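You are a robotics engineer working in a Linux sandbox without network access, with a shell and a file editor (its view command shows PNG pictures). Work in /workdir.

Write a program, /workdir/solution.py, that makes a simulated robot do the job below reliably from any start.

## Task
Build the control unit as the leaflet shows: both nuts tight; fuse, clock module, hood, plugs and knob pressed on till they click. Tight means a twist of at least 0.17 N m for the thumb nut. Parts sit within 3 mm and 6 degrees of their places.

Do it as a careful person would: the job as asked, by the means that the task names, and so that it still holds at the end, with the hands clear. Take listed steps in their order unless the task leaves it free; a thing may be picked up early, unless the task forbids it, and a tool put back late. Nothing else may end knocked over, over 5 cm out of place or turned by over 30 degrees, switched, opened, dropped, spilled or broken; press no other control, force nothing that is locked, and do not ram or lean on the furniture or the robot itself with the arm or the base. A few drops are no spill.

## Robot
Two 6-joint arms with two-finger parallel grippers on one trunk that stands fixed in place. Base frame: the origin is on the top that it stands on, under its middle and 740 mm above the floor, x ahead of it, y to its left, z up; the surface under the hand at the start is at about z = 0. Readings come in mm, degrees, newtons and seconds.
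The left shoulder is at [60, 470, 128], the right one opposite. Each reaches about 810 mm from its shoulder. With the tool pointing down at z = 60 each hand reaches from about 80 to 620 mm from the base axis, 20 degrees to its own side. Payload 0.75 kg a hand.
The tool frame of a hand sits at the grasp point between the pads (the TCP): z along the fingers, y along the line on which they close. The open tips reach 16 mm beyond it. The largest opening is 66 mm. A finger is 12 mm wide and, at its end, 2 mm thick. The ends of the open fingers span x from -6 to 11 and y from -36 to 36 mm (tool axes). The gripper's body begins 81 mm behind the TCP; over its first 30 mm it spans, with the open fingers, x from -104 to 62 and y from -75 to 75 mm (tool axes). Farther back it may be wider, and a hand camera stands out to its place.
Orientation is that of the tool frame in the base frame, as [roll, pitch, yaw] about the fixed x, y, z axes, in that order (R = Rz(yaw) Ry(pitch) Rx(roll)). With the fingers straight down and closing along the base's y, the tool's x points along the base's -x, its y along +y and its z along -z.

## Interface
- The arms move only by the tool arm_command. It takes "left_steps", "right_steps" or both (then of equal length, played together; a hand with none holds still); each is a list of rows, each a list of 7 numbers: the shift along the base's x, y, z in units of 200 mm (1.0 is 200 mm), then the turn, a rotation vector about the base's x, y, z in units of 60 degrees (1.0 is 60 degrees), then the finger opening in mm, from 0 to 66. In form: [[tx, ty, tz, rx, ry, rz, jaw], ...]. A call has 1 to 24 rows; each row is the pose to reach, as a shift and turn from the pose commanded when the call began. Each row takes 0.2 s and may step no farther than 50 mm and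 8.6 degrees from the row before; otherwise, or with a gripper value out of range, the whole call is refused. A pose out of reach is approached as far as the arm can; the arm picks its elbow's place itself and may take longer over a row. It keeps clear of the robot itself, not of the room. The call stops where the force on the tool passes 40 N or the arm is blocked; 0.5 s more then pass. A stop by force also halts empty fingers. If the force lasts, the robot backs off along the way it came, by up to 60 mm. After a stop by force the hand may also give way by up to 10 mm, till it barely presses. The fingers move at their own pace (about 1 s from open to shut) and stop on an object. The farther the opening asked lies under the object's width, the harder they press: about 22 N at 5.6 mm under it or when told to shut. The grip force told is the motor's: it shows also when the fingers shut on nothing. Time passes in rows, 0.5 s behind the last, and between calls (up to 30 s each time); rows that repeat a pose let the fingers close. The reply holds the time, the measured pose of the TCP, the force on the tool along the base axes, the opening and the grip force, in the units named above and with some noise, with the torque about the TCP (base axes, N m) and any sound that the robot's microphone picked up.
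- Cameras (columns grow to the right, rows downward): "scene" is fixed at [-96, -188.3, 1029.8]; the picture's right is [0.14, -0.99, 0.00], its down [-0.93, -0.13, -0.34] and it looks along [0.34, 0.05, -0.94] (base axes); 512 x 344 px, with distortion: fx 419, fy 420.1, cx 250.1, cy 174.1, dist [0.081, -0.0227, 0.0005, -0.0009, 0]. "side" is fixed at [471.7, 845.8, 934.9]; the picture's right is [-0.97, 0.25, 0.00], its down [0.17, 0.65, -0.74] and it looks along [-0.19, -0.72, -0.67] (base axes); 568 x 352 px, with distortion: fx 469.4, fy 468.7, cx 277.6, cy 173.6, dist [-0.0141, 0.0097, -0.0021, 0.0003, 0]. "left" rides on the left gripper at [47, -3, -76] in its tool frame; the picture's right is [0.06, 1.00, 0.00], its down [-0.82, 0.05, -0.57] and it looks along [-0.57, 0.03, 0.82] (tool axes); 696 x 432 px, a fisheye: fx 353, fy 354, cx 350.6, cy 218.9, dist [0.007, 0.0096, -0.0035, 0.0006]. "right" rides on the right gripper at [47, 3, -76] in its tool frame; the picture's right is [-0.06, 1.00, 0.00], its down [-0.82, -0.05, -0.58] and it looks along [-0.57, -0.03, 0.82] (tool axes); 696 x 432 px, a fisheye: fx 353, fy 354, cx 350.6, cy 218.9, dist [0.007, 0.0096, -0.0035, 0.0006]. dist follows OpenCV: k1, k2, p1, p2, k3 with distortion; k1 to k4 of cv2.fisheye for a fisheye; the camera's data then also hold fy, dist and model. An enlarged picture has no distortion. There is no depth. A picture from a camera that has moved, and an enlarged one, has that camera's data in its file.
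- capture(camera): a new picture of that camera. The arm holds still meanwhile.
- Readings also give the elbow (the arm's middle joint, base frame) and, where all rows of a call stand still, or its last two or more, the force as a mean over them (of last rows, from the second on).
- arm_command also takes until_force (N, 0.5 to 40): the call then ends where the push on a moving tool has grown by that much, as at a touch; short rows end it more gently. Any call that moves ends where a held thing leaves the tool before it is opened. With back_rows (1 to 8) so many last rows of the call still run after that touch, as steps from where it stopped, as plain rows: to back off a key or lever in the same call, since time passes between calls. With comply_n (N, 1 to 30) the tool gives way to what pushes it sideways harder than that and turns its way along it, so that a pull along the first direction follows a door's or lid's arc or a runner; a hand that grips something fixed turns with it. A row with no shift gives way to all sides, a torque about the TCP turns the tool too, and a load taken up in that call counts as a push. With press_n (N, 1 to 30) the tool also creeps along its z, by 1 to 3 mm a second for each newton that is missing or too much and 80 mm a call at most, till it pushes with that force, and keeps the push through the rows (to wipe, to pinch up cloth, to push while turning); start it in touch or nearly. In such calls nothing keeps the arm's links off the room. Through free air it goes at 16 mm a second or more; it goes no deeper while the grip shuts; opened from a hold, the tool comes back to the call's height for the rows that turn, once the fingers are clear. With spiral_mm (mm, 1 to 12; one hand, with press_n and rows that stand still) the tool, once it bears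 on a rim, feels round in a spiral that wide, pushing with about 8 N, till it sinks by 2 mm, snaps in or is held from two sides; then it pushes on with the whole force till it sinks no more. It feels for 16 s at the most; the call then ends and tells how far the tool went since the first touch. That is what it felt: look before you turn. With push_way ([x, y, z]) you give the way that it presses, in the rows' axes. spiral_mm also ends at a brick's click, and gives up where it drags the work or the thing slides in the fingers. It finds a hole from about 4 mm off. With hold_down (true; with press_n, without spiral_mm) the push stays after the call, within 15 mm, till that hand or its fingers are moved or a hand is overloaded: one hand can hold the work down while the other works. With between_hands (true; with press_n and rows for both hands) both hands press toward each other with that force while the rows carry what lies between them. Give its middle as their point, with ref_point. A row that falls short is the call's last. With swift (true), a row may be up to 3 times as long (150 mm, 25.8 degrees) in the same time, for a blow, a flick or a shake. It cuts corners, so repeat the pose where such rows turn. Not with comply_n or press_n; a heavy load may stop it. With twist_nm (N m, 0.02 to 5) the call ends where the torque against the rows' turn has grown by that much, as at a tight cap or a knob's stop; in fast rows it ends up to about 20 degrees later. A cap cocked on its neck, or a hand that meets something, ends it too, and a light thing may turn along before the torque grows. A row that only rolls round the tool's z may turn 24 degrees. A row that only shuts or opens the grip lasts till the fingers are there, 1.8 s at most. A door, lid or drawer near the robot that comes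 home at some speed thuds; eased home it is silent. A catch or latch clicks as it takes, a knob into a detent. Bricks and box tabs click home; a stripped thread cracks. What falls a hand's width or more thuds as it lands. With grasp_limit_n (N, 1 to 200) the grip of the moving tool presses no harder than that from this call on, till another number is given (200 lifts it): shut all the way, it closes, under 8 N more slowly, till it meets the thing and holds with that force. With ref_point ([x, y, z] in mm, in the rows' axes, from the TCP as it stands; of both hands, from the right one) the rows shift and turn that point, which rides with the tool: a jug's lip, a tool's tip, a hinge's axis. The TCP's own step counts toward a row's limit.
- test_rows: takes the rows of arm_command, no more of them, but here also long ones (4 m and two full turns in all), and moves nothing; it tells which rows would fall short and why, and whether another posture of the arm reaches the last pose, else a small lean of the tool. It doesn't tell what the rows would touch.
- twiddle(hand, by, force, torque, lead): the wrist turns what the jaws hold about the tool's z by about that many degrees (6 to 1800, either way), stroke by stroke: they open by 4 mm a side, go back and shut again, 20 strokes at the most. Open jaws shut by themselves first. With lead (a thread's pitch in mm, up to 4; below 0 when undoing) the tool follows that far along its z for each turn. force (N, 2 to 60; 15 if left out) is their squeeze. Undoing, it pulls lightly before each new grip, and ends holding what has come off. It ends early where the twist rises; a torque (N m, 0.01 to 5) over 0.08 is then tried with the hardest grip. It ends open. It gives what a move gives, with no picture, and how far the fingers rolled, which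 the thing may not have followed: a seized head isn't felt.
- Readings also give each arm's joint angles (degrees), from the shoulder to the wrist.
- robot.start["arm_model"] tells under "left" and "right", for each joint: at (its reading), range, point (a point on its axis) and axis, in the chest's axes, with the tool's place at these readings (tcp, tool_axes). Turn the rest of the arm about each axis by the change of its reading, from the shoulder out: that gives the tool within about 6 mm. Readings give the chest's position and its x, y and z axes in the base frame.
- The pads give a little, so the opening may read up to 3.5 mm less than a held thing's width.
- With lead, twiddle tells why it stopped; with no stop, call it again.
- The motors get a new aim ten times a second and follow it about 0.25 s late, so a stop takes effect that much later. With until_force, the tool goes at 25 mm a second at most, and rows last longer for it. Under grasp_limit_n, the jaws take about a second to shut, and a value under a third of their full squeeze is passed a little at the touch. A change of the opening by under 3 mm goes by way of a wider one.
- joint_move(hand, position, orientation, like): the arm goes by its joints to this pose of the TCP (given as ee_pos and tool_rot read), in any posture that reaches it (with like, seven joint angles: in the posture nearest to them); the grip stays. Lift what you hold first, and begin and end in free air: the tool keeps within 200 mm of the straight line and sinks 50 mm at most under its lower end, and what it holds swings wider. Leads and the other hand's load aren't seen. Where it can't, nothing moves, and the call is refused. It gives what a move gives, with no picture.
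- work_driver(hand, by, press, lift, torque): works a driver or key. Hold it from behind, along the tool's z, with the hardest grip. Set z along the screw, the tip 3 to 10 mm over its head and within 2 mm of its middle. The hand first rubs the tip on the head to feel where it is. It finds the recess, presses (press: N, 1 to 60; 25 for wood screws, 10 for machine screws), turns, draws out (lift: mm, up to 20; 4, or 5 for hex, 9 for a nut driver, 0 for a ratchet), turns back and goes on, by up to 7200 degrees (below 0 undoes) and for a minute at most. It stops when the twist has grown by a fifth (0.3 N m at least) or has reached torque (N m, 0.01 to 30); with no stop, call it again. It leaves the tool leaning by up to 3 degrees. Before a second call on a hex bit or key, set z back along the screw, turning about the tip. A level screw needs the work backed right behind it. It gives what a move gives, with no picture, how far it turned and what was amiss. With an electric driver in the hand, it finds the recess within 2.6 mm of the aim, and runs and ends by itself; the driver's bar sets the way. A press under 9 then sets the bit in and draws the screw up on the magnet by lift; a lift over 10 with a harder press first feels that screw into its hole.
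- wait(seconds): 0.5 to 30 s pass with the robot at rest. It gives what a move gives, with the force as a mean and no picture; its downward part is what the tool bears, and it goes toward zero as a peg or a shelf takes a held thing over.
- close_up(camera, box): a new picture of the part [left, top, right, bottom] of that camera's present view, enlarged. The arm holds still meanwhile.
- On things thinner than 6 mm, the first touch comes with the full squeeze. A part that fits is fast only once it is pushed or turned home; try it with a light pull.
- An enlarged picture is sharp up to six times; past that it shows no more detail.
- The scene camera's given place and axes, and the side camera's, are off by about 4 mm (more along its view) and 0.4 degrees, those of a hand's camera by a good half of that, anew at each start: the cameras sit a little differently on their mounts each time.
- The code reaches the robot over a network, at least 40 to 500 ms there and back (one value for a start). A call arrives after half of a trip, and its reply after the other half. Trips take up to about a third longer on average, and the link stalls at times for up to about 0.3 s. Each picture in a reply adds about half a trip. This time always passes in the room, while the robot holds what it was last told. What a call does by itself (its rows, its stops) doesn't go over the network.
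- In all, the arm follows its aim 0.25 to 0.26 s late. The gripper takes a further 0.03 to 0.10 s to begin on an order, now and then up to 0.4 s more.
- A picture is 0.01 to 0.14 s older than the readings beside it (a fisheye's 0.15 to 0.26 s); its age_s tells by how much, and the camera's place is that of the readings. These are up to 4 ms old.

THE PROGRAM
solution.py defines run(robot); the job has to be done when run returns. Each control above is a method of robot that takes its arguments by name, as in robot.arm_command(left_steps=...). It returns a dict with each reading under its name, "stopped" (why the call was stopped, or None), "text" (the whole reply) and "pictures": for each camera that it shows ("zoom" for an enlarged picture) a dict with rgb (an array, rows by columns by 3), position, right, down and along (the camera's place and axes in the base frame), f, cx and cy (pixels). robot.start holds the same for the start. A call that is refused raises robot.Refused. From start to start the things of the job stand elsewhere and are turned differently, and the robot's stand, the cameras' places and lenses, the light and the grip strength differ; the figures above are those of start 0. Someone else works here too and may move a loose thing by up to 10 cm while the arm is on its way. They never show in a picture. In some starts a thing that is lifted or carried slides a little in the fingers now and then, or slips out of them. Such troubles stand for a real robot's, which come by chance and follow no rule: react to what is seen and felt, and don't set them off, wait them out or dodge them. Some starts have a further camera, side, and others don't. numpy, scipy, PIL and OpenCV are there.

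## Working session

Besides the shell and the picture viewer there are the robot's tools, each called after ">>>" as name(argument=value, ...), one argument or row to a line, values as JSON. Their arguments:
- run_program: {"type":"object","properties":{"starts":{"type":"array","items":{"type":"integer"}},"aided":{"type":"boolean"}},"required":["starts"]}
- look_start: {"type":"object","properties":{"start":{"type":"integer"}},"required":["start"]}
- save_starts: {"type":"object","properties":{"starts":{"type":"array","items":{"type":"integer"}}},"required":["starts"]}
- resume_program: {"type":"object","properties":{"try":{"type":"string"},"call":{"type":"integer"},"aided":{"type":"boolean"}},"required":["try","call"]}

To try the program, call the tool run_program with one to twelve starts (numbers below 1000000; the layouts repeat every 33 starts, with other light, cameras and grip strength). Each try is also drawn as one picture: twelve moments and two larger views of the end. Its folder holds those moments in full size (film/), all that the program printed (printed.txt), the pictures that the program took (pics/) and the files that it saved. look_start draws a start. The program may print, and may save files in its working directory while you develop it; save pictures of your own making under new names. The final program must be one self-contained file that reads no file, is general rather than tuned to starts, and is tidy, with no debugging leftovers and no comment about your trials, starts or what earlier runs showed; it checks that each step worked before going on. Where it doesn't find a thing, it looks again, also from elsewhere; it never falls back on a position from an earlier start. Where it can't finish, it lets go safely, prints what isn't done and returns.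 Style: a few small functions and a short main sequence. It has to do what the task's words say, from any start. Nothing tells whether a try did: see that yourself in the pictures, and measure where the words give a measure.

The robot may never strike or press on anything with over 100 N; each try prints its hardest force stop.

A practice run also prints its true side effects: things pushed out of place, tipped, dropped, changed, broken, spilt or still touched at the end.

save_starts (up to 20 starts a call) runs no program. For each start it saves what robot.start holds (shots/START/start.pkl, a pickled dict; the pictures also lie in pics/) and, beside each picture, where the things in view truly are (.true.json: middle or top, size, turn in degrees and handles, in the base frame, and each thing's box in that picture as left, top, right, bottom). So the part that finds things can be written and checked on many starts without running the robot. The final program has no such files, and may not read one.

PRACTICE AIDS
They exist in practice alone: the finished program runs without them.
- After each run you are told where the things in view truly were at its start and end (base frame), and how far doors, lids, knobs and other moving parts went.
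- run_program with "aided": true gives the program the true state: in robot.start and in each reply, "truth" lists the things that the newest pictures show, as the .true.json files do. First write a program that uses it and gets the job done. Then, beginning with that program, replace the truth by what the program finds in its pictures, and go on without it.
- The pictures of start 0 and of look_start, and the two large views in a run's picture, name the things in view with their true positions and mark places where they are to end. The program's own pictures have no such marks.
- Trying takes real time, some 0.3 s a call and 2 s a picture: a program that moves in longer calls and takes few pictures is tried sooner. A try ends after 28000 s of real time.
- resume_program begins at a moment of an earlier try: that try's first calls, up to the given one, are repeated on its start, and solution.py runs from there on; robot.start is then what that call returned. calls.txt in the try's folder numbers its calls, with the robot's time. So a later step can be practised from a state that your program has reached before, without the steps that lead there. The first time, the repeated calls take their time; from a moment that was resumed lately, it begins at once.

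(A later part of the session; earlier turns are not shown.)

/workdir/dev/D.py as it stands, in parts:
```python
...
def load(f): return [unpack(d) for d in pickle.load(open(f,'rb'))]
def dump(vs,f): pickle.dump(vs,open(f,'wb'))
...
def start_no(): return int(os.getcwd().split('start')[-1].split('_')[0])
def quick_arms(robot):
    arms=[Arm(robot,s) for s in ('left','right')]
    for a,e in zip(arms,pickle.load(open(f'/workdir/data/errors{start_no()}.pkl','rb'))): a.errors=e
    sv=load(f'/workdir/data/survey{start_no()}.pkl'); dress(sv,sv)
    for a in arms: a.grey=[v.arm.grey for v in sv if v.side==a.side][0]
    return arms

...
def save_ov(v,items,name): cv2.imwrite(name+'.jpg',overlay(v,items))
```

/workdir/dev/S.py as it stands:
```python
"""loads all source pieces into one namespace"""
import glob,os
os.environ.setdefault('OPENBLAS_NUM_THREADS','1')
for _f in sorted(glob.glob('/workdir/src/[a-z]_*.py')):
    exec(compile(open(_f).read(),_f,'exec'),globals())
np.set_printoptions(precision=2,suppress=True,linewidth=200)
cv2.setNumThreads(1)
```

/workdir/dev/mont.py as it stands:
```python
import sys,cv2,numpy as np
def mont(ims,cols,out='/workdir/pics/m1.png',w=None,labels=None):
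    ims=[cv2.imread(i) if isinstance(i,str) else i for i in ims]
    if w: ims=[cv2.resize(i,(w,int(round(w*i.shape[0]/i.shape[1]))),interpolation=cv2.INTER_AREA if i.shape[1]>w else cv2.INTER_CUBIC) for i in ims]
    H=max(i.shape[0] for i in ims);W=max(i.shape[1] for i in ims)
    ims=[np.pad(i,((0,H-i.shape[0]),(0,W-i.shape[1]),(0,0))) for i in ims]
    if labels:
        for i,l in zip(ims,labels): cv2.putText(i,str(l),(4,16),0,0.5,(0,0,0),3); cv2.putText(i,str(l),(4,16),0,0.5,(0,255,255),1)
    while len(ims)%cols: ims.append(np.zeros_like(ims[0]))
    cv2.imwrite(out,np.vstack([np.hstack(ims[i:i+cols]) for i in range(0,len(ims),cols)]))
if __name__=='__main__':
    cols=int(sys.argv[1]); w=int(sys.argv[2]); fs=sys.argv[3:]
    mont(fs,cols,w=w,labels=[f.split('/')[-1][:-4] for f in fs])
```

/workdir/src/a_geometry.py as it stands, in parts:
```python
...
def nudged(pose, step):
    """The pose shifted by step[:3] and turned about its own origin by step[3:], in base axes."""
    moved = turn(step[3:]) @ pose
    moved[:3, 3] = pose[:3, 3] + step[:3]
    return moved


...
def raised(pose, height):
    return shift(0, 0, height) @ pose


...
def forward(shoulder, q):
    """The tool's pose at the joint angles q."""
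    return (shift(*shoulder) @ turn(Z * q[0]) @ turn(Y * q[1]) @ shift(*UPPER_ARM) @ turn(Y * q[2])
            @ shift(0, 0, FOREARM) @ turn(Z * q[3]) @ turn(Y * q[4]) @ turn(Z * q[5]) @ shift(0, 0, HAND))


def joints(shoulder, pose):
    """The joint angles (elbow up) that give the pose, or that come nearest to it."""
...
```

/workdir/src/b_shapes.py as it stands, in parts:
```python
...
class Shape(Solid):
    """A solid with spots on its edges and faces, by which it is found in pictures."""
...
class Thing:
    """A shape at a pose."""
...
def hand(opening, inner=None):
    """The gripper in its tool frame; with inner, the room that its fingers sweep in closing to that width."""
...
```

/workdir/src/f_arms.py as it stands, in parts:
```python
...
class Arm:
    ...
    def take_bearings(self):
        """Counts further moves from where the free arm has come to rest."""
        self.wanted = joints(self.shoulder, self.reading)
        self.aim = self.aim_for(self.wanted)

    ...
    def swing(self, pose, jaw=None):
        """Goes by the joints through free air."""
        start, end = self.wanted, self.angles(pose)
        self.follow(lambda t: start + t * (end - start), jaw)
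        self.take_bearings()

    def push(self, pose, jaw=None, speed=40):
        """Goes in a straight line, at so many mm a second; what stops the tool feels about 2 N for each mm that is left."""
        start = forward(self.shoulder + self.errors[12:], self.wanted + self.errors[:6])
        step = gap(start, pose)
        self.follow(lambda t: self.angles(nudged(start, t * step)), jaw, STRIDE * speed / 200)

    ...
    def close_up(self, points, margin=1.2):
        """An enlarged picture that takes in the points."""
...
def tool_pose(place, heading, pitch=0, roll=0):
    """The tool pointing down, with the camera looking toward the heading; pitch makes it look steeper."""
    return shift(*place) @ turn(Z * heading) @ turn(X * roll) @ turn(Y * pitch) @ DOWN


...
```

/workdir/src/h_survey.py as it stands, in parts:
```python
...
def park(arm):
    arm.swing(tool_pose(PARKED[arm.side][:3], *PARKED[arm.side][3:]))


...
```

>>> run_program(
  starts=[0,1,2,3],
)

```text
start 0: the program ran to its end; ended at 120 s after 80 calls; force stops 0; side effects: none; picture: runs/011_start0/film.png
truly, at the start (base frame, mm): control unit base middle [224.0, -34.0, 36.0], turned 3.0 degrees; supply board middle [337.0, -263.0, 22.0], turned -90.0 degrees; logic board middle [169.0, -340.0, 8.0], turned -81.0 degrees; display board middle [193.0, -207.0, 25.0], turned -19.0 degrees; spacer middle [237.0, 242.0, 11.0], turned 113.0 degrees; spacer middle [323.0, 112.0, 25.0], turned 119.0 degrees; spacer middle [345.0, -30.0, 11.0], turned 7.0 degrees; spacer middle [192.0, 136.0, 11.0], turned 160.0 degrees; thumb nut middle [429.0, 74.0, 21.0], turned 60.0 degrees; thumb nut middle [387.0, -128.0, 7.0], turned 1.0 degrees; blade fuse middle [346.0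, -143.0, 3.0], turned 115.0 degrees; clock module middle [91.0, 56.0, 9.0], turned -56.0 degrees; terminal plug middle [436.0, -121.0, 13.0], turned -95.0 degrees; terminal plug middle [352.0, 224.0, 13.0], turned 160.0 degrees; control knob middle [210.0, -126.0, 8.0], turned -96.0 degrees; control unit hood middle [359.0, -429.0, 38.0], turned 33.0 degrees
truly, at the end (base frame, mm): control unit base middle [224.0, -34.0, 36.0], turned 3.0 degrees; supply board middle [337.0, -263.0, 22.0], turned -90.0 degrees; logic board middle [169.0, -340.0, 8.0], turned -81.0 degrees; display board middle [193.0, -207.0, 25.0], turned -19.0 degrees; spacer middle [237.0, 242.0, 11.0], turned 113.0 degrees; spacer middle [323.0, 112.0, 25.0], turned 119.0 degrees; spacer middle [345.0, -30.0, 11.0], turned 7.0 degrees; spacer middle [192.0, 136.0, 11.0], turned 160.0 degrees; thumb nut middle [429.0, 74.0, 21.0], turned 60.0 degrees; thumb nut middle [387.0, -128.0, 7.0], turned 1.0 degrees; blade fuse middle [346.0, -143.0, 3.0], turned 115.0 degrees; clock module middle [91.0, 56.0, 9.0], turned -56.0 degrees; terminal plug middle [436.0, -121.0, 13.0], turned -95.0 degrees; terminal plug middle [352.0, 224.0, 13.0], turned 160.0 degrees; control knob middle [210.0, -126.0, 8.0], turned -96.0 degrees; control unit hood middle [359.0, -429.0, 38.0], turned 33.0 degrees

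start 1: the program ran to its end; ended at 123 s after 80 calls; force stops 0; side effects: none; picture: runs/011_start1/film.png
truly, at the start (base frame, mm): control unit base middle [113.0, -42.0, 36.0], turned 98.0 degrees; supply board middle [158.0, -283.0, 9.0], turned -105.0 degrees; logic board middle [420.0, -290.0, 21.0], turned 72.0 degrees; display board middle [247.0, -293.0, 29.0], turned -94.0 degrees; spacer middle [353.0, -139.0, 11.0], turned 176.0 degrees; spacer middle [318.0, -195.0, 11.0], turned -123.0 degrees; spacer middle [418.0, 179.0, 11.0], turned 150.0 degrees; spacer middle [307.0, -212.0, 7.0], turned 174.0 degrees; thumb nut middle [234.0, -102.0, 7.0], turned -156.0 degrees; thumb nut middle [219.0, 91.0, 21.0], turned 101.0 degrees; blade fuse middle [318.0, 172.0, 3.0], turned -27.0 degrees; clock module middle [544.0, 195.0, 9.0], turned 65.0 degrees; terminal plug middle [119.0, 105.0, 13.0], turned -74.0 degrees; terminal plug middle [350.0, -94.0, 13.0], turned 16.0 degrees; control knob middle [457.0, -103.0, 8.0], turned 71.0 degrees; control unit hood middle [309.0, -532.0, 38.0], turned 114.0 degrees
truly, at the end (base frame, mm): control unit base middle [113.0, -42.0, 36.0], turned 98.0 degrees; supply board middle [158.0, -283.0, 9.0], turned -105.0 degrees; logic board middle [420.0, -290.0, 21.0], turned 72.0 degrees; display board middle [247.0, -293.0, 29.0], turned -94.0 degrees; spacer middle [353.0, -139.0, 11.0], turned 176.0 degrees; spacer middle [318.0, -195.0, 11.0], turned -123.0 degrees; spacer middle [418.0, 179.0, 11.0], turned 150.0 degrees; spacer middle [307.0, -212.0, 7.0], turned 174.0 degrees; thumb nut middle [234.0, -102.0, 7.0], turned -156.0 degrees; thumb nut middle [219.0, 91.0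, 21.0], turned 101.0 degrees; blade fuse middle [318.0, 172.0, 3.0], turned -27.0 degrees; clock module middle [544.0, 195.0, 9.0], turned 65.0 degrees; terminal plug middle [119.0, 105.0, 13.0], turned -74.0 degrees; terminal plug middle [350.0, -94.0, 13.0], turned 16.0 degrees; control knob middle [457.0, -103.0, 8.0], turned 71.0 degrees; control unit hood middle [309.0, -532.0, 38.0], turned 114.0 degrees

start 2: the program ran to its end; ended at 126 s after 80 calls; force stops 0; side effects: none; picture: runs/011_start2/film.png
truly, at the start (base frame, mm): control unit base middle [387.0, -97.0, 36.0], turned 5.0 degrees; supply board middle [315.0, -255.0, 22.0], turned -90.0 degrees; logic board middle [440.0, -227.0, 16.0], turned -93.0 degrees; display board middle [202.0, -263.0, 24.0], turned -34.0 degrees; spacer middle [442.0, -29.0, 11.0], turned 161.0 degrees; spacer middle [278.0, 236.0, 11.0], turned 142.0 degrees; spacer middle [459.0, 194.0, 11.0], turned 42.0 degrees; spacer middle [179.0, -61.0, 11.0], turned -99.0 degrees; thumb nut middle [371.0, 13.0, 7.0], turned -9.0 degrees; thumb nut middle [452.0, 30.0, 7.0], turned -111.0 degrees; blade fuse middle [178.0, 9.0, 3.0], turned -153.0 degrees; clock module middle [297.0, 33.0, 9.0], turned 19.0 degrees; terminal plug middle [131.0, 16.0, 13.0], turned -103.0 degrees; terminal plug middle [317.0, 225.0, 13.0], turned -33.0 degrees; control knob middle [241.0, 19.0, 8.0], turned -105.0 degrees; control unit hood middle [293.0, -454.0, 38.0], turned 52.0 degrees
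truly, at the end (base frame, mm): control unit base middle [387.0, -97.0, 36.0], turned 5.0 degrees; supply board middle [315.0, -255.0, 22.0], turned -90.0 degrees; logic board middle [440.0, -227.0, 16.0], turned -93.0 degrees; display board middle [202.0, -263.0, 24.0], turned -34.0 degrees; spacer middle [442.0, -29.0, 11.0], turned 161.0 degrees; spacer middle [278.0, 236.0, 11.0], turned 142.0 degrees; spacer middle [459.0, 194.0, 11.0], turned 42.0 degrees; spacer middle [179.0, -61.0, 11.0], turned -99.0 degrees; thumb nut middle [371.0, 13.0, 7.0], turned -9.0 degrees; thumb nut middle [452.0, 30.0, 7.0], turned -111.0 degrees; blade fuse middle [178.0, 9.0, 3.0], turned -153.0 degrees; clock module middle [297.0, 33.0, 9.0], turned 19.0 degrees; terminal plug middle [131.0, 16.0, 13.0], turned -103.0 degrees; terminal plug middle [317.0, 225.0, 13.0], turned -33.0 degrees; control knob middle [241.0, 19.0, 8.0], turned -105.0 degrees; control unit hood middle [293.0, -454.0, 38.0], turned 52.0 degrees

start 3: the program ran to its end; ended at 136 s after 80 calls; force stops 0; side effects: none; picture: runs/011_start3/film.png
truly, at the start (base frame, mm): control unit base middle [260.0, -43.0, 36.0], turned -88.0 degrees; supply board middle [171.0, -299.0, 18.0], turned -174.0 degrees; logic board middle [377.0, -63.0, 8.0], turned -71.0 degrees; display board middle [97.0, -160.0, 16.0], turned -95.0 degrees; spacer middle [153.0, 102.0, 11.0], turned 30.0 degrees; spacer middle [273.0, 73.0, 25.0], turned 95.0 degrees; spacer middle [460.0, 250.0, 11.0], turned -97.0 degrees; spacer middle [292.0, -158.0, 11.0], turned -126.0 degrees; thumb nut middle [502.0, 216.0, 7.0], turned -116.0 degrees; thumb nut middle [158.0, -11.0, 7.0], turned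 -10.0 degrees; blade fuse middle [466.0, 23.0, 3.0], turned -106.0 degrees; clock module middle [409.0, 89.0, 17.0], turned -90.0 degrees; terminal plug middle [487.0, 165.0, 13.0], turned -171.0 degrees; terminal plug middle [333.0, 40.0, 13.0], turned -180.0 degrees; control knob middle [182.0, 192.0, 8.0], turned 138.0 degrees; control unit hood middle [266.0, -463.0, 38.0], turned 137.0 degrees
truly, at the end (base frame, mm): control unit base middle [260.0, -43.0, 36.0], turned -88.0 degrees; supply board middle [171.0, -299.0, 18.0], turned -174.0 degrees; logic board middle [377.0, -63.0, 8.0], turned -71.0 degrees; display board middle [97.0, -160.0, 16.0], turned -95.0 degrees; spacer middle [153.0, 102.0, 11.0], turned 30.0 degrees; spacer middle [273.0, 73.0, 25.0], turned 95.0 degrees; spacer middle [460.0, 250.0, 11.0], turned -97.0 degrees; spacer middle [292.0, -158.0, 11.0], turned -126.0 degrees; thumb nut middle [502.0, 216.0, 7.0], turned -116.0 degrees; thumb nut middle [158.0, -11.0, 7.0], turned -10.0 degrees; blade fuse middle [466.0, 23.0, 3.0], turned -106.0 degrees; clock module middle [409.0, 89.0, 17.0], turned -90.0 degrees; terminal plug middle [487.0, 165.0, 13.0], turned -171.0 degrees; terminal plug middle [333.0, 40.0, 13.0], turned -180.0 degrees; control knob middle [182.0, 192.0, 8.0], turned 138.0 degrees; control unit hood middle [266.0, -463.0, 38.0], turned 137.0 degrees
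```

```bash
cd /workdir; cat > dev/t_mot.py <<'E'
import sys; sys.path[:0]=['/workdir/dev']
from D import *
for s in range(4):
    sh,log=pickle.load(open(f'runs/{sys.argv[1]}_start{s}/log.pkl','rb'))
    E=[];C=[]
    for i,(cum,w,ways,r0,r1,ja,n) in enumerate(log):
        e=gap(forward(sh,w),r0)
        if n<6: E.append(e)
        if i%4==0: C.append(gap(r0,r1))
        if s==0 and i<22: print(i,n,'err',e[:3].round(1),'dq',joints(sh,r0)-w,'ways',ways.round(1),'cmd-q',joints(sh,cum)-joints(sh,r0),gap(r0,r1)[:3].round(1) if i%4==0 else '')
    print(s,'rms',np.sqrt(np.mean(np.square(E),0)),'mean',np.mean(E,0),'creep',np.sqrt(np.mean(np.square(C),0)))
E
python dev/t_mot.py 011
```

```text
0 14 err [-0.8 -1.3 -6.4] dq [ 0.41  0.29  0.79 -0.88 -0.43  0.58] ways [ 1.  1. -1.  1. -1.  1.] cmd-q [-0.23  0.39 -1.26  1.03  0.23 -0.35] [0.  0.3 0.1]
1 4 err [-0.7  0.1 -0.5] dq [ 0.14  0.15 -0.14 -0.13  0.23  0.18] ways [-1.  1.  1.  1. -1. -1.] cmd-q [-0.73  0.15 -0.04  1.18 -0.03 -1.04] 
2 3 err [-0.4 -1.2 -1.2] dq [-0.15 -0.04  0.3   0.31 -0.02 -0.31] ways [-1.  1.  1.  1. -1. -1.] cmd-q [-0.59  0.17 -0.32  0.87 -0.01 -0.75] 
3 3 err [ 1.8 -0.1  1.8] dq [-0.13 -0.04 -0.29 -0.19  0.22 -0.21] ways [ 1.  1.  1. -1. -1.  1.] cmd-q [-0.09  0.18  0.01  0.74 -0.26 -0.12] 
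4 4 err [-0.4 -0.4 -0.4] dq [-0.09 -0.17  0.34  0.28 -0.3  -0.09] ways [ 1.  1.  1.  1. -1.  1.] cmd-q [-0.    0.32 -0.29  0.77  0.02 -0.04] [-0.2 -0.1 -0.4]
5 3 err [ 0.5 -0.2 -0.7] dq [-0.09  0.1  -0.03  0.06  0.03 -0.06] ways [ 1.  1.  1. -1. -1.  1.] cmd-q [ 0.09  0.2  -0.23  0.4  -0.02  0.  ] 
6 3 err [-0.3 -0.5 -1.5] dq [ 0.2   0.1   0.13 -0.43 -0.03  0.33] ways [ 1.  1.  1. -1. -1.  1.] cmd-q [-0.11  0.08 -0.33  0.83  0.   -0.34] 
7 3 err [-2.1  0.6  1.3] dq [ 0.14 -0.04 -0.19  0.31  0.33  0.07] ways [-1.  1.  1.  1. -1. -1.] cmd-q [-0.61  0.11 -0.11  0.85 -0.33 -0.87] 
8 4 err [ 1.  -0.8  1.4] dq [-0.09 -0.37  0.3  -0.17 -0.27 -0.14] ways [-1.  1.  1. -1. -1. -1.] cmd-q [-0.53  0.45 -0.37  0.72 -0.07 -0.76] [ 0.  -0.2 -0.3]
9 4 err [ 0.7  0.1 -0.1] dq [-0.06  0.01 -0.01 -0.05 -0.08  0.24] ways [ 1.  1.  1.  1. -1.  1.] cmd-q [-0.11  0.41 -0.32  1.07 -0.02 -0.54] 
10 4 err [-0.1  2.3  0.4] dq [ 0.04  0.43 -0.75  0.17  0.31  0.03] ways [ 0.4 -1.  -1.   1.   1.  -1. ] cmd-q [-0.27 -1.02 -1.01  0.9   0.24 -0.81] 
11 4 err [-1.  -0.9 -0.8] dq [ 0.01 -0.3   0.63  0.14 -0.46 -0.22] ways [-0.6  1.   1.  -1.  -1.  -1. ] cmd-q [-0.46  0.5  -0.51  0.46  0.25 -0.68] 
12 3 err [ 0.2 -1.1 -1.9] dq [ 0.01  0.39 -0.23 -0.19  0.55 -0.19] ways [-0.9  1.   1.  -1.  -1.   1. ] cmd-q [-0.53  0.09 -0.25  0.64 -0.32 -0.04] [ 0.2  0.2 -0.2]
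13 3 err [0.1 1.3 1.9] dq [ 0.   -0.18 -0.1   0.11 -0.22  0.15] ways [-1. -1.  1.  1. -1.  1.] cmd-q [-0.54 -1.07 -0.16  0.84 -0.12 -0.21] 
14 4 err [ 0.9 -0.7 -0.9] dq [-0.03 -0.02  0.2  -0.25 -0.19  0.17] ways [-1.  1.  1. -1. -1. -1.] cmd-q [-0.52  0.26 -0.3   0.79  0.07 -0.85] 
15 3 err [-0.5 -0.1 -0.4] dq [-0.02  0.12 -0.11  0.19  0.22 -0.25] ways [-0.4  1.   1.   1.  -1.  -1. ] cmd-q [-0.38  0.12 -0.16  0.91 -0.15 -0.6 ] 
16 3 err [ 1.  -1.   0.1] dq [-0.05 -0.11  0.15 -0.25 -0.05  0.22] ways [ 0.3  1.   1.  -1.  -1.   1. ] cmd-q [-0.21  0.21 -0.27  0.84 -0.12 -0.39] [-0.1 -0.1 -0.3]
17 4 err [-0.3  0.7  1. ] dq [ 0.02  0.   -0.2   0.13  0.15  0.08] ways [ 1.  1.  1.  1. -1. -1.] cmd-q [-0.1   0.19 -0.04  1.04 -0.28 -0.94] 
18 4 err [-0.4 -0.5 -0.4] dq [ 0.02 -0.1   0.23 -0.01 -0.14 -0.  ] ways [ 0.5  1.   1.  -1.  -1.  -1. ] cmd-q [-0.21  0.27 -0.25  0.75 -0.14 -0.96] 
19 3 err [-0.2  0.6  0.1] dq [ 0.07 -0.01 -0.01 -0.06 -0.11 -0.15] ways [ 0.   1.   1.  -0.7 -1.  -0.9] cmd-q [-0.37  0.26 -0.21  0.85 -0.04 -0.8 ] 
20 4 err [-0.8  2.   0.4] dq [ 0.16  0.46 -0.79  0.06  0.51  0.37] ways [-1.  -1.  -1.   0.6  1.  -1. ] cmd-q [-0.72 -1.2  -0.86  0.98  0.   -0.96] [ 0.1 -0.1  0.7]
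21 11 err [ 0.5 -1.7  0.2] dq [-0.84  0.72 -1.08  1.49  1.67 -0.85] ways [-1.  -1.   1.  -0.9 -1.  -1. ] cmd-q [ 0.   -0.66 -0.75 -0.33  0.26 -0.24] 
0 rms [0.7  0.88 0.92 0.2  0.17 0.15] mean [ 0.03  0.    0.03 -0.01  0.   -0.  ] creep [0.12 0.22 0.48 0.08 0.07 0.04]
1 rms [0.93 0.85 0.96 0.23 0.19 0.18] mean [ 0.05 -0.08  0.03 -0.01  0.01  0.  ] creep [0.22 0.29 0.5  0.07 0.05 0.04]
2 rms [1.1  0.94 1.21 0.23 0.22 0.18] mean [-0.03 -0.09  0.04 -0.01 -0.   -0.01] creep [0.19 0.34 0.55 0.06 0.06 0.13]
3 rms [1.02 0.8  0.9  0.21 0.17 0.14] mean [ 0.01 -0.03  0.03 -0.01  0.01 -0.  ] creep [0.18 0.26 0.49 0.07 0.06 0.04]
```

```bash
cd /workdir; cat > solution.py <<'E'
import sys,os; sys.path.insert(0,'/workdir/dev')
from D import *
import S
def run(robot):
    L,R=arms=quick_arms(robot); park(L); A=R; log={}; rng=np.random.default_rng(start_no())
    F0=FRICTION.copy(); S0=SHOULDER_FRICTION.copy()
    for place,hd in (((230,-40,130),0),((340,-110,130),60),((150,-110,130),-60),((300,-60,130),100)):
        for name,ff,gains,hyst in (('noff.6',0,[1,.6,.6,.6,.6,.6,.6],0),('ff.5',1,[1,.5,.4,.3,.3,.3,.3],0.04),('ffslow',1,[1,.5,.4,.3,.3,.3,.3],0.3),('half',.5,[1,.6,.5,.4,.4,.4,.4],0.3),('open',1,[1,.5,0,0,0,0,0],0.04)):
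            T=nudged(tool_pose(place,hd),np.r_[rng.normal(0,6,2),0,0,0,rng.normal(0,4)])
            FRICTION[:]=F0; SHOULDER_FRICTION[:]=S0
            A.swing(raised(T,30)); A.push(T,speed=100); want=T; corr=np.zeros(6); E=[]
            if ff!=1:
                FRICTION[:]=F0*ff; SHOULDER_FRICTION[:]=S0*ff; A.aim=A.aim_for(A.wanted)
            def aim_for(q,h=hyst or 1):
                A.ways,A.wanted=np.clip(A.ways+(q-A.wanted)/h,-1,1),q
                reach=300*(np.sin(np.radians(q[1]+11))+np.sin(np.radians(q[1]+q[2])))
                return forward(A.shoulder,q+0.9*A.ways*(FRICTION+SHOULDER_FRICTION*reach))
            A.aim_for=aim_for
            for k,g in enumerate(gains):
                corr+=g*gap(A.pose,want); want=raised(T,-6*(k+1)); A.push(nudged(want,corr),speed=30); E.append(gap(want,A.pose))
            del A.aim_for; FRICTION[:]=F0; SHOULDER_FRICTION[:]=S0; A.take_bearings()
            log.setdefault(name,[]).append(E)
    dump(log,'log.pkl')
E
cat > dev/t_mot.py <<'E'
import sys; sys.path[:0]=['/workdir/dev']
from D import *
L=[pickle.load(open(f,'rb')) for f in glob.glob(f'runs/{sys.argv[1]}_start*/log.pkl')]
for k in L[0]:
    E=np.array(sum([l[k] for l in L],[])); print(k,'lat rms by step',np.sqrt((E[...,:2]**2).sum(-1).mean(0)),'late',np.sqrt((E[:,2:]**2).mean((0,1))),'max',np.linalg.norm(E[:,2:,:2],axis=-1).max().round(2))
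E
```

```text
(no output)
```

>>> run_program(
  starts=[0,2],
)

```text
start 0: the program ran to its end; ended at 261 s after 182 calls; force stops 0; side effects: none; picture: runs/012_start0/film.png
truly, at the start (base frame, mm): control unit base middle [224.0, -34.0, 36.0], turned 3.0 degrees; supply board middle [337.0, -263.0, 22.0], turned -90.0 degrees; logic board middle [169.0, -340.0, 8.0], turned -81.0 degrees; display board middle [193.0, -207.0, 25.0], turned -19.0 degrees; spacer middle [237.0, 242.0, 11.0], turned 113.0 degrees; spacer middle [323.0, 112.0, 25.0], turned 119.0 degrees; spacer middle [345.0, -30.0, 11.0], turned 7.0 degrees; spacer middle [192.0, 136.0, 11.0], turned 160.0 degrees; thumb nut middle [429.0, 74.0, 21.0], turned 60.0 degrees; thumb nut middle [387.0, -128.0, 7.0], turned 1.0 degrees; blade fuse middle [346.0, -143.0, 3.0], turned 115.0 degrees; clock module middle [91.0, 56.0, 9.0], turned -56.0 degrees; terminal plug middle [436.0, -121.0, 13.0], turned -95.0 degrees; terminal plug middle [352.0, 224.0, 13.0], turned 160.0 degrees; control knob middle [210.0, -126.0, 8.0], turned -96.0 degrees; control unit hood middle [359.0, -429.0, 38.0], turned 33.0 degrees
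truly, at the end (base frame, mm): control unit base middle [224.0, -34.0, 36.0], turned 3.0 degrees; supply board middle [337.0, -263.0, 22.0], turned -90.0 degrees; logic board middle [169.0, -340.0, 8.0], turned -81.0 degrees; display board middle [193.0, -207.0, 25.0], turned -19.0 degrees; spacer middle [237.0, 242.0, 11.0], turned 113.0 degrees; spacer middle [323.0, 112.0, 25.0], turned 119.0 degrees; spacer middle [345.0, -30.0, 11.0], turned 7.0 degrees; spacer middle [192.0, 136.0, 11.0], turned 160.0 degrees; thumb nut middle [429.0, 74.0, 21.0], turned 60.0 degrees; thumb nut middle [387.0, -128.0, 7.0], turned 1.0 degrees; blade fuse middle [346.0, -143.0, 3.0], turned 115.0 degrees; clock module middle [91.0, 56.0, 9.0], turned -56.0 degrees; terminal plug middle [436.0, -121.0, 13.0], turned -95.0 degrees; terminal plug middle [352.0, 224.0, 13.0], turned 160.0 degrees; control knob middle [210.0, -126.0, 8.0], turned -96.0 degrees; control unit hood middle [359.0, -429.0, 38.0], turned 33.0 degrees

start 2: the program ran to its end; ended at 272 s after 182 calls; force stops 0; side effects: none; picture: runs/012_start2/film.png
truly, at the start (base frame, mm): control unit base middle [387.0, -97.0, 36.0], turned 5.0 degrees; supply board middle [315.0, -255.0, 22.0], turned -90.0 degrees; logic board middle [440.0, -227.0, 16.0], turned -93.0 degrees; display board middle [202.0, -263.0, 24.0], turned -34.0 degrees; spacer middle [442.0, -29.0, 11.0], turned 161.0 degrees; spacer middle [278.0, 236.0, 11.0], turned 142.0 degrees; spacer middle [459.0, 194.0, 11.0], turned 42.0 degrees; spacer middle [179.0, -61.0, 11.0], turned -99.0 degrees; thumb nut middle [371.0, 13.0, 7.0], turned -9.0 degrees; thumb nut middle [452.0, 30.0, 7.0], turned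 -111.0 degrees; blade fuse middle [178.0, 9.0, 3.0], turned -153.0 degrees; clock module middle [297.0, 33.0, 9.0], turned 19.0 degrees; terminal plug middle [131.0, 16.0, 13.0], turned -103.0 degrees; terminal plug middle [317.0, 225.0, 13.0], turned -33.0 degrees; control knob middle [241.0, 19.0, 8.0], turned -105.0 degrees; control unit hood middle [293.0, -454.0, 38.0], turned 52.0 degrees
truly, at the end (base frame, mm): control unit base middle [387.0, -97.0, 36.0], turned 5.0 degrees; supply board middle [315.0, -255.0, 22.0], turned -90.0 degrees; logic board middle [440.0, -227.0, 16.0], turned -93.0 degrees; display board middle [202.0, -263.0, 24.0], turned -34.0 degrees; spacer middle [442.0, -29.0, 11.0], turned 161.0 degrees; spacer middle [278.0, 236.0, 11.0], turned 142.0 degrees; spacer middle [459.0, 194.0, 11.0], turned 42.0 degrees; spacer middle [179.0, -61.0, 11.0], turned -99.0 degrees; thumb nut middle [371.0, 13.0, 7.0], turned -9.0 degrees; thumb nut middle [452.0, 30.0, 7.0], turned -111.0 degrees; blade fuse middle [178.0, 9.0, 3.0], turned -153.0 degrees; clock module middle [297.0, 33.0, 9.0], turned 19.0 degrees; terminal plug middle [131.0, 16.0, 13.0], turned -103.0 degrees; terminal plug middle [317.0, 225.0, 13.0], turned -33.0 degrees; control knob middle [241.0, 19.0, 8.0], turned -105.0 degrees; control unit hood middle [293.0, -454.0, 38.0], turned 52.0 degrees
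```

```bash
cd /workdir; python dev/t_mot.py 012
```

```text
noff.6 lat rms by step [1.39 0.91 1.36 0.97 1.14 1.22 1.36] late [0.96 0.75 2.58 0.31 0.24 0.23] max 2.57
ff.5 lat rms by step [0.98 1.07 0.93 0.74 1.02 1.16 0.91] late [0.63 0.73 0.89 0.18 0.16 0.1 ] max 2.21
ffslow lat rms by step [1.85 1.35 1.7  1.   0.88 0.72 0.87] late [0.81 0.73 0.83 0.13 0.12 0.17] max 3.85
half lat rms by step [1.13 1.15 0.93 1.12 0.89 1.01 0.97] late [0.67 0.72 0.79 0.19 0.13 0.15] max 2.26
open lat rms by step [1.32 1.21 1.09 1.35 1.46 1.51 1.47] late [1.1  0.84 0.88 0.19 0.18 0.24] max 1.99
```

```bash
cd /workdir; cat > solution.py <<'E'
import sys,os; sys.path.insert(0,'/workdir/dev')
from D import *
def run(robot):
    L,R=arms=quick_arms(robot)
    L.swing(tool_pose((300,130,200),0),jaw=20); R.swing(tool_pose((300,-230,290),90,-50))
    for i,hd in enumerate((0,90,180)):
        L.swing(tool_pose((300,130,200),hd-45*(hd==180)-0))
        H=Thing(Shape(*hand(20).blocks,spacing=4),L.pose); v=R.close_up(H.corners,1.1); save_ov(v,[H],f'a{i}')
E
```

```text
(no output)
```

>>> run_program(
  starts=[0],
)

```text
start 0: the program ran to its end; ended at 23 s after 9 calls; force stops 0; side effects: none; picture: runs/013_start0/film.png
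truly, at the start (base frame, mm): control unit base middle [224.0, -34.0, 36.0], turned 3.0 degrees; supply board middle [337.0, -263.0, 22.0], turned -90.0 degrees; logic board middle [169.0, -340.0, 8.0], turned -81.0 degrees; display board middle [193.0, -207.0, 25.0], turned -19.0 degrees; spacer middle [237.0, 242.0, 11.0], turned 113.0 degrees; spacer middle [323.0, 112.0, 25.0], turned 119.0 degrees; spacer middle [345.0, -30.0, 11.0], turned 7.0 degrees; spacer middle [192.0, 136.0, 11.0], turned 160.0 degrees; thumb nut middle [429.0, 74.0, 21.0], turned 60.0 degrees; thumb nut middle [387.0, -128.0, 7.0], turned 1.0 degrees; blade fuse middle [346.0, -143.0, 3.0], turned 115.0 degrees; clock module middle [91.0, 56.0, 9.0], turned -56.0 degrees; terminal plug middle [436.0, -121.0, 13.0], turned -95.0 degrees; terminal plug middle [352.0, 224.0, 13.0], turned 160.0 degrees; control knob middle [210.0, -126.0, 8.0], turned -96.0 degrees; control unit hood middle [359.0, -429.0, 38.0], turned 33.0 degrees
truly, at the end (base frame, mm): control unit base middle [224.0, -34.0, 36.0], turned 3.0 degrees; supply board middle [337.0, -263.0, 22.0], turned -90.0 degrees; logic board middle [169.0, -340.0, 8.0], turned -81.0 degrees; display board middle [193.0, -207.0, 25.0], turned -19.0 degrees; spacer middle [237.0, 242.0, 11.0], turned 113.0 degrees; spacer middle [323.0, 112.0, 25.0], turned 119.0 degrees; spacer middle [345.0, -30.0, 11.0], turned 7.0 degrees; spacer middle [192.0, 136.0, 11.0], turned 160.0 degrees; thumb nut middle [429.0, 74.0, 21.0], turned 60.0 degrees; thumb nut middle [387.0, -128.0, 7.0], turned 1.0 degrees; blade fuse middle [346.0, -143.0, 3.0], turned 115.0 degrees; clock module middle [91.0, 56.0, 9.0], turned -56.0 degrees;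 terminal plug middle [436.0, -121.0, 13.0], turned -95.0 degrees; terminal plug middle [352.0, 224.0, 13.0], turned 160.0 degrees; control knob middle [210.0, -126.0, 8.0], turned -96.0 degrees; control unit hood middle [359.0, -429.0, 38.0], turned 33.0 degrees
```

```bash
cd /workdir; python dev/mont.py 3 600 runs/013_start0/a{0,1,2}.jpg
```

```text
(no output)
```

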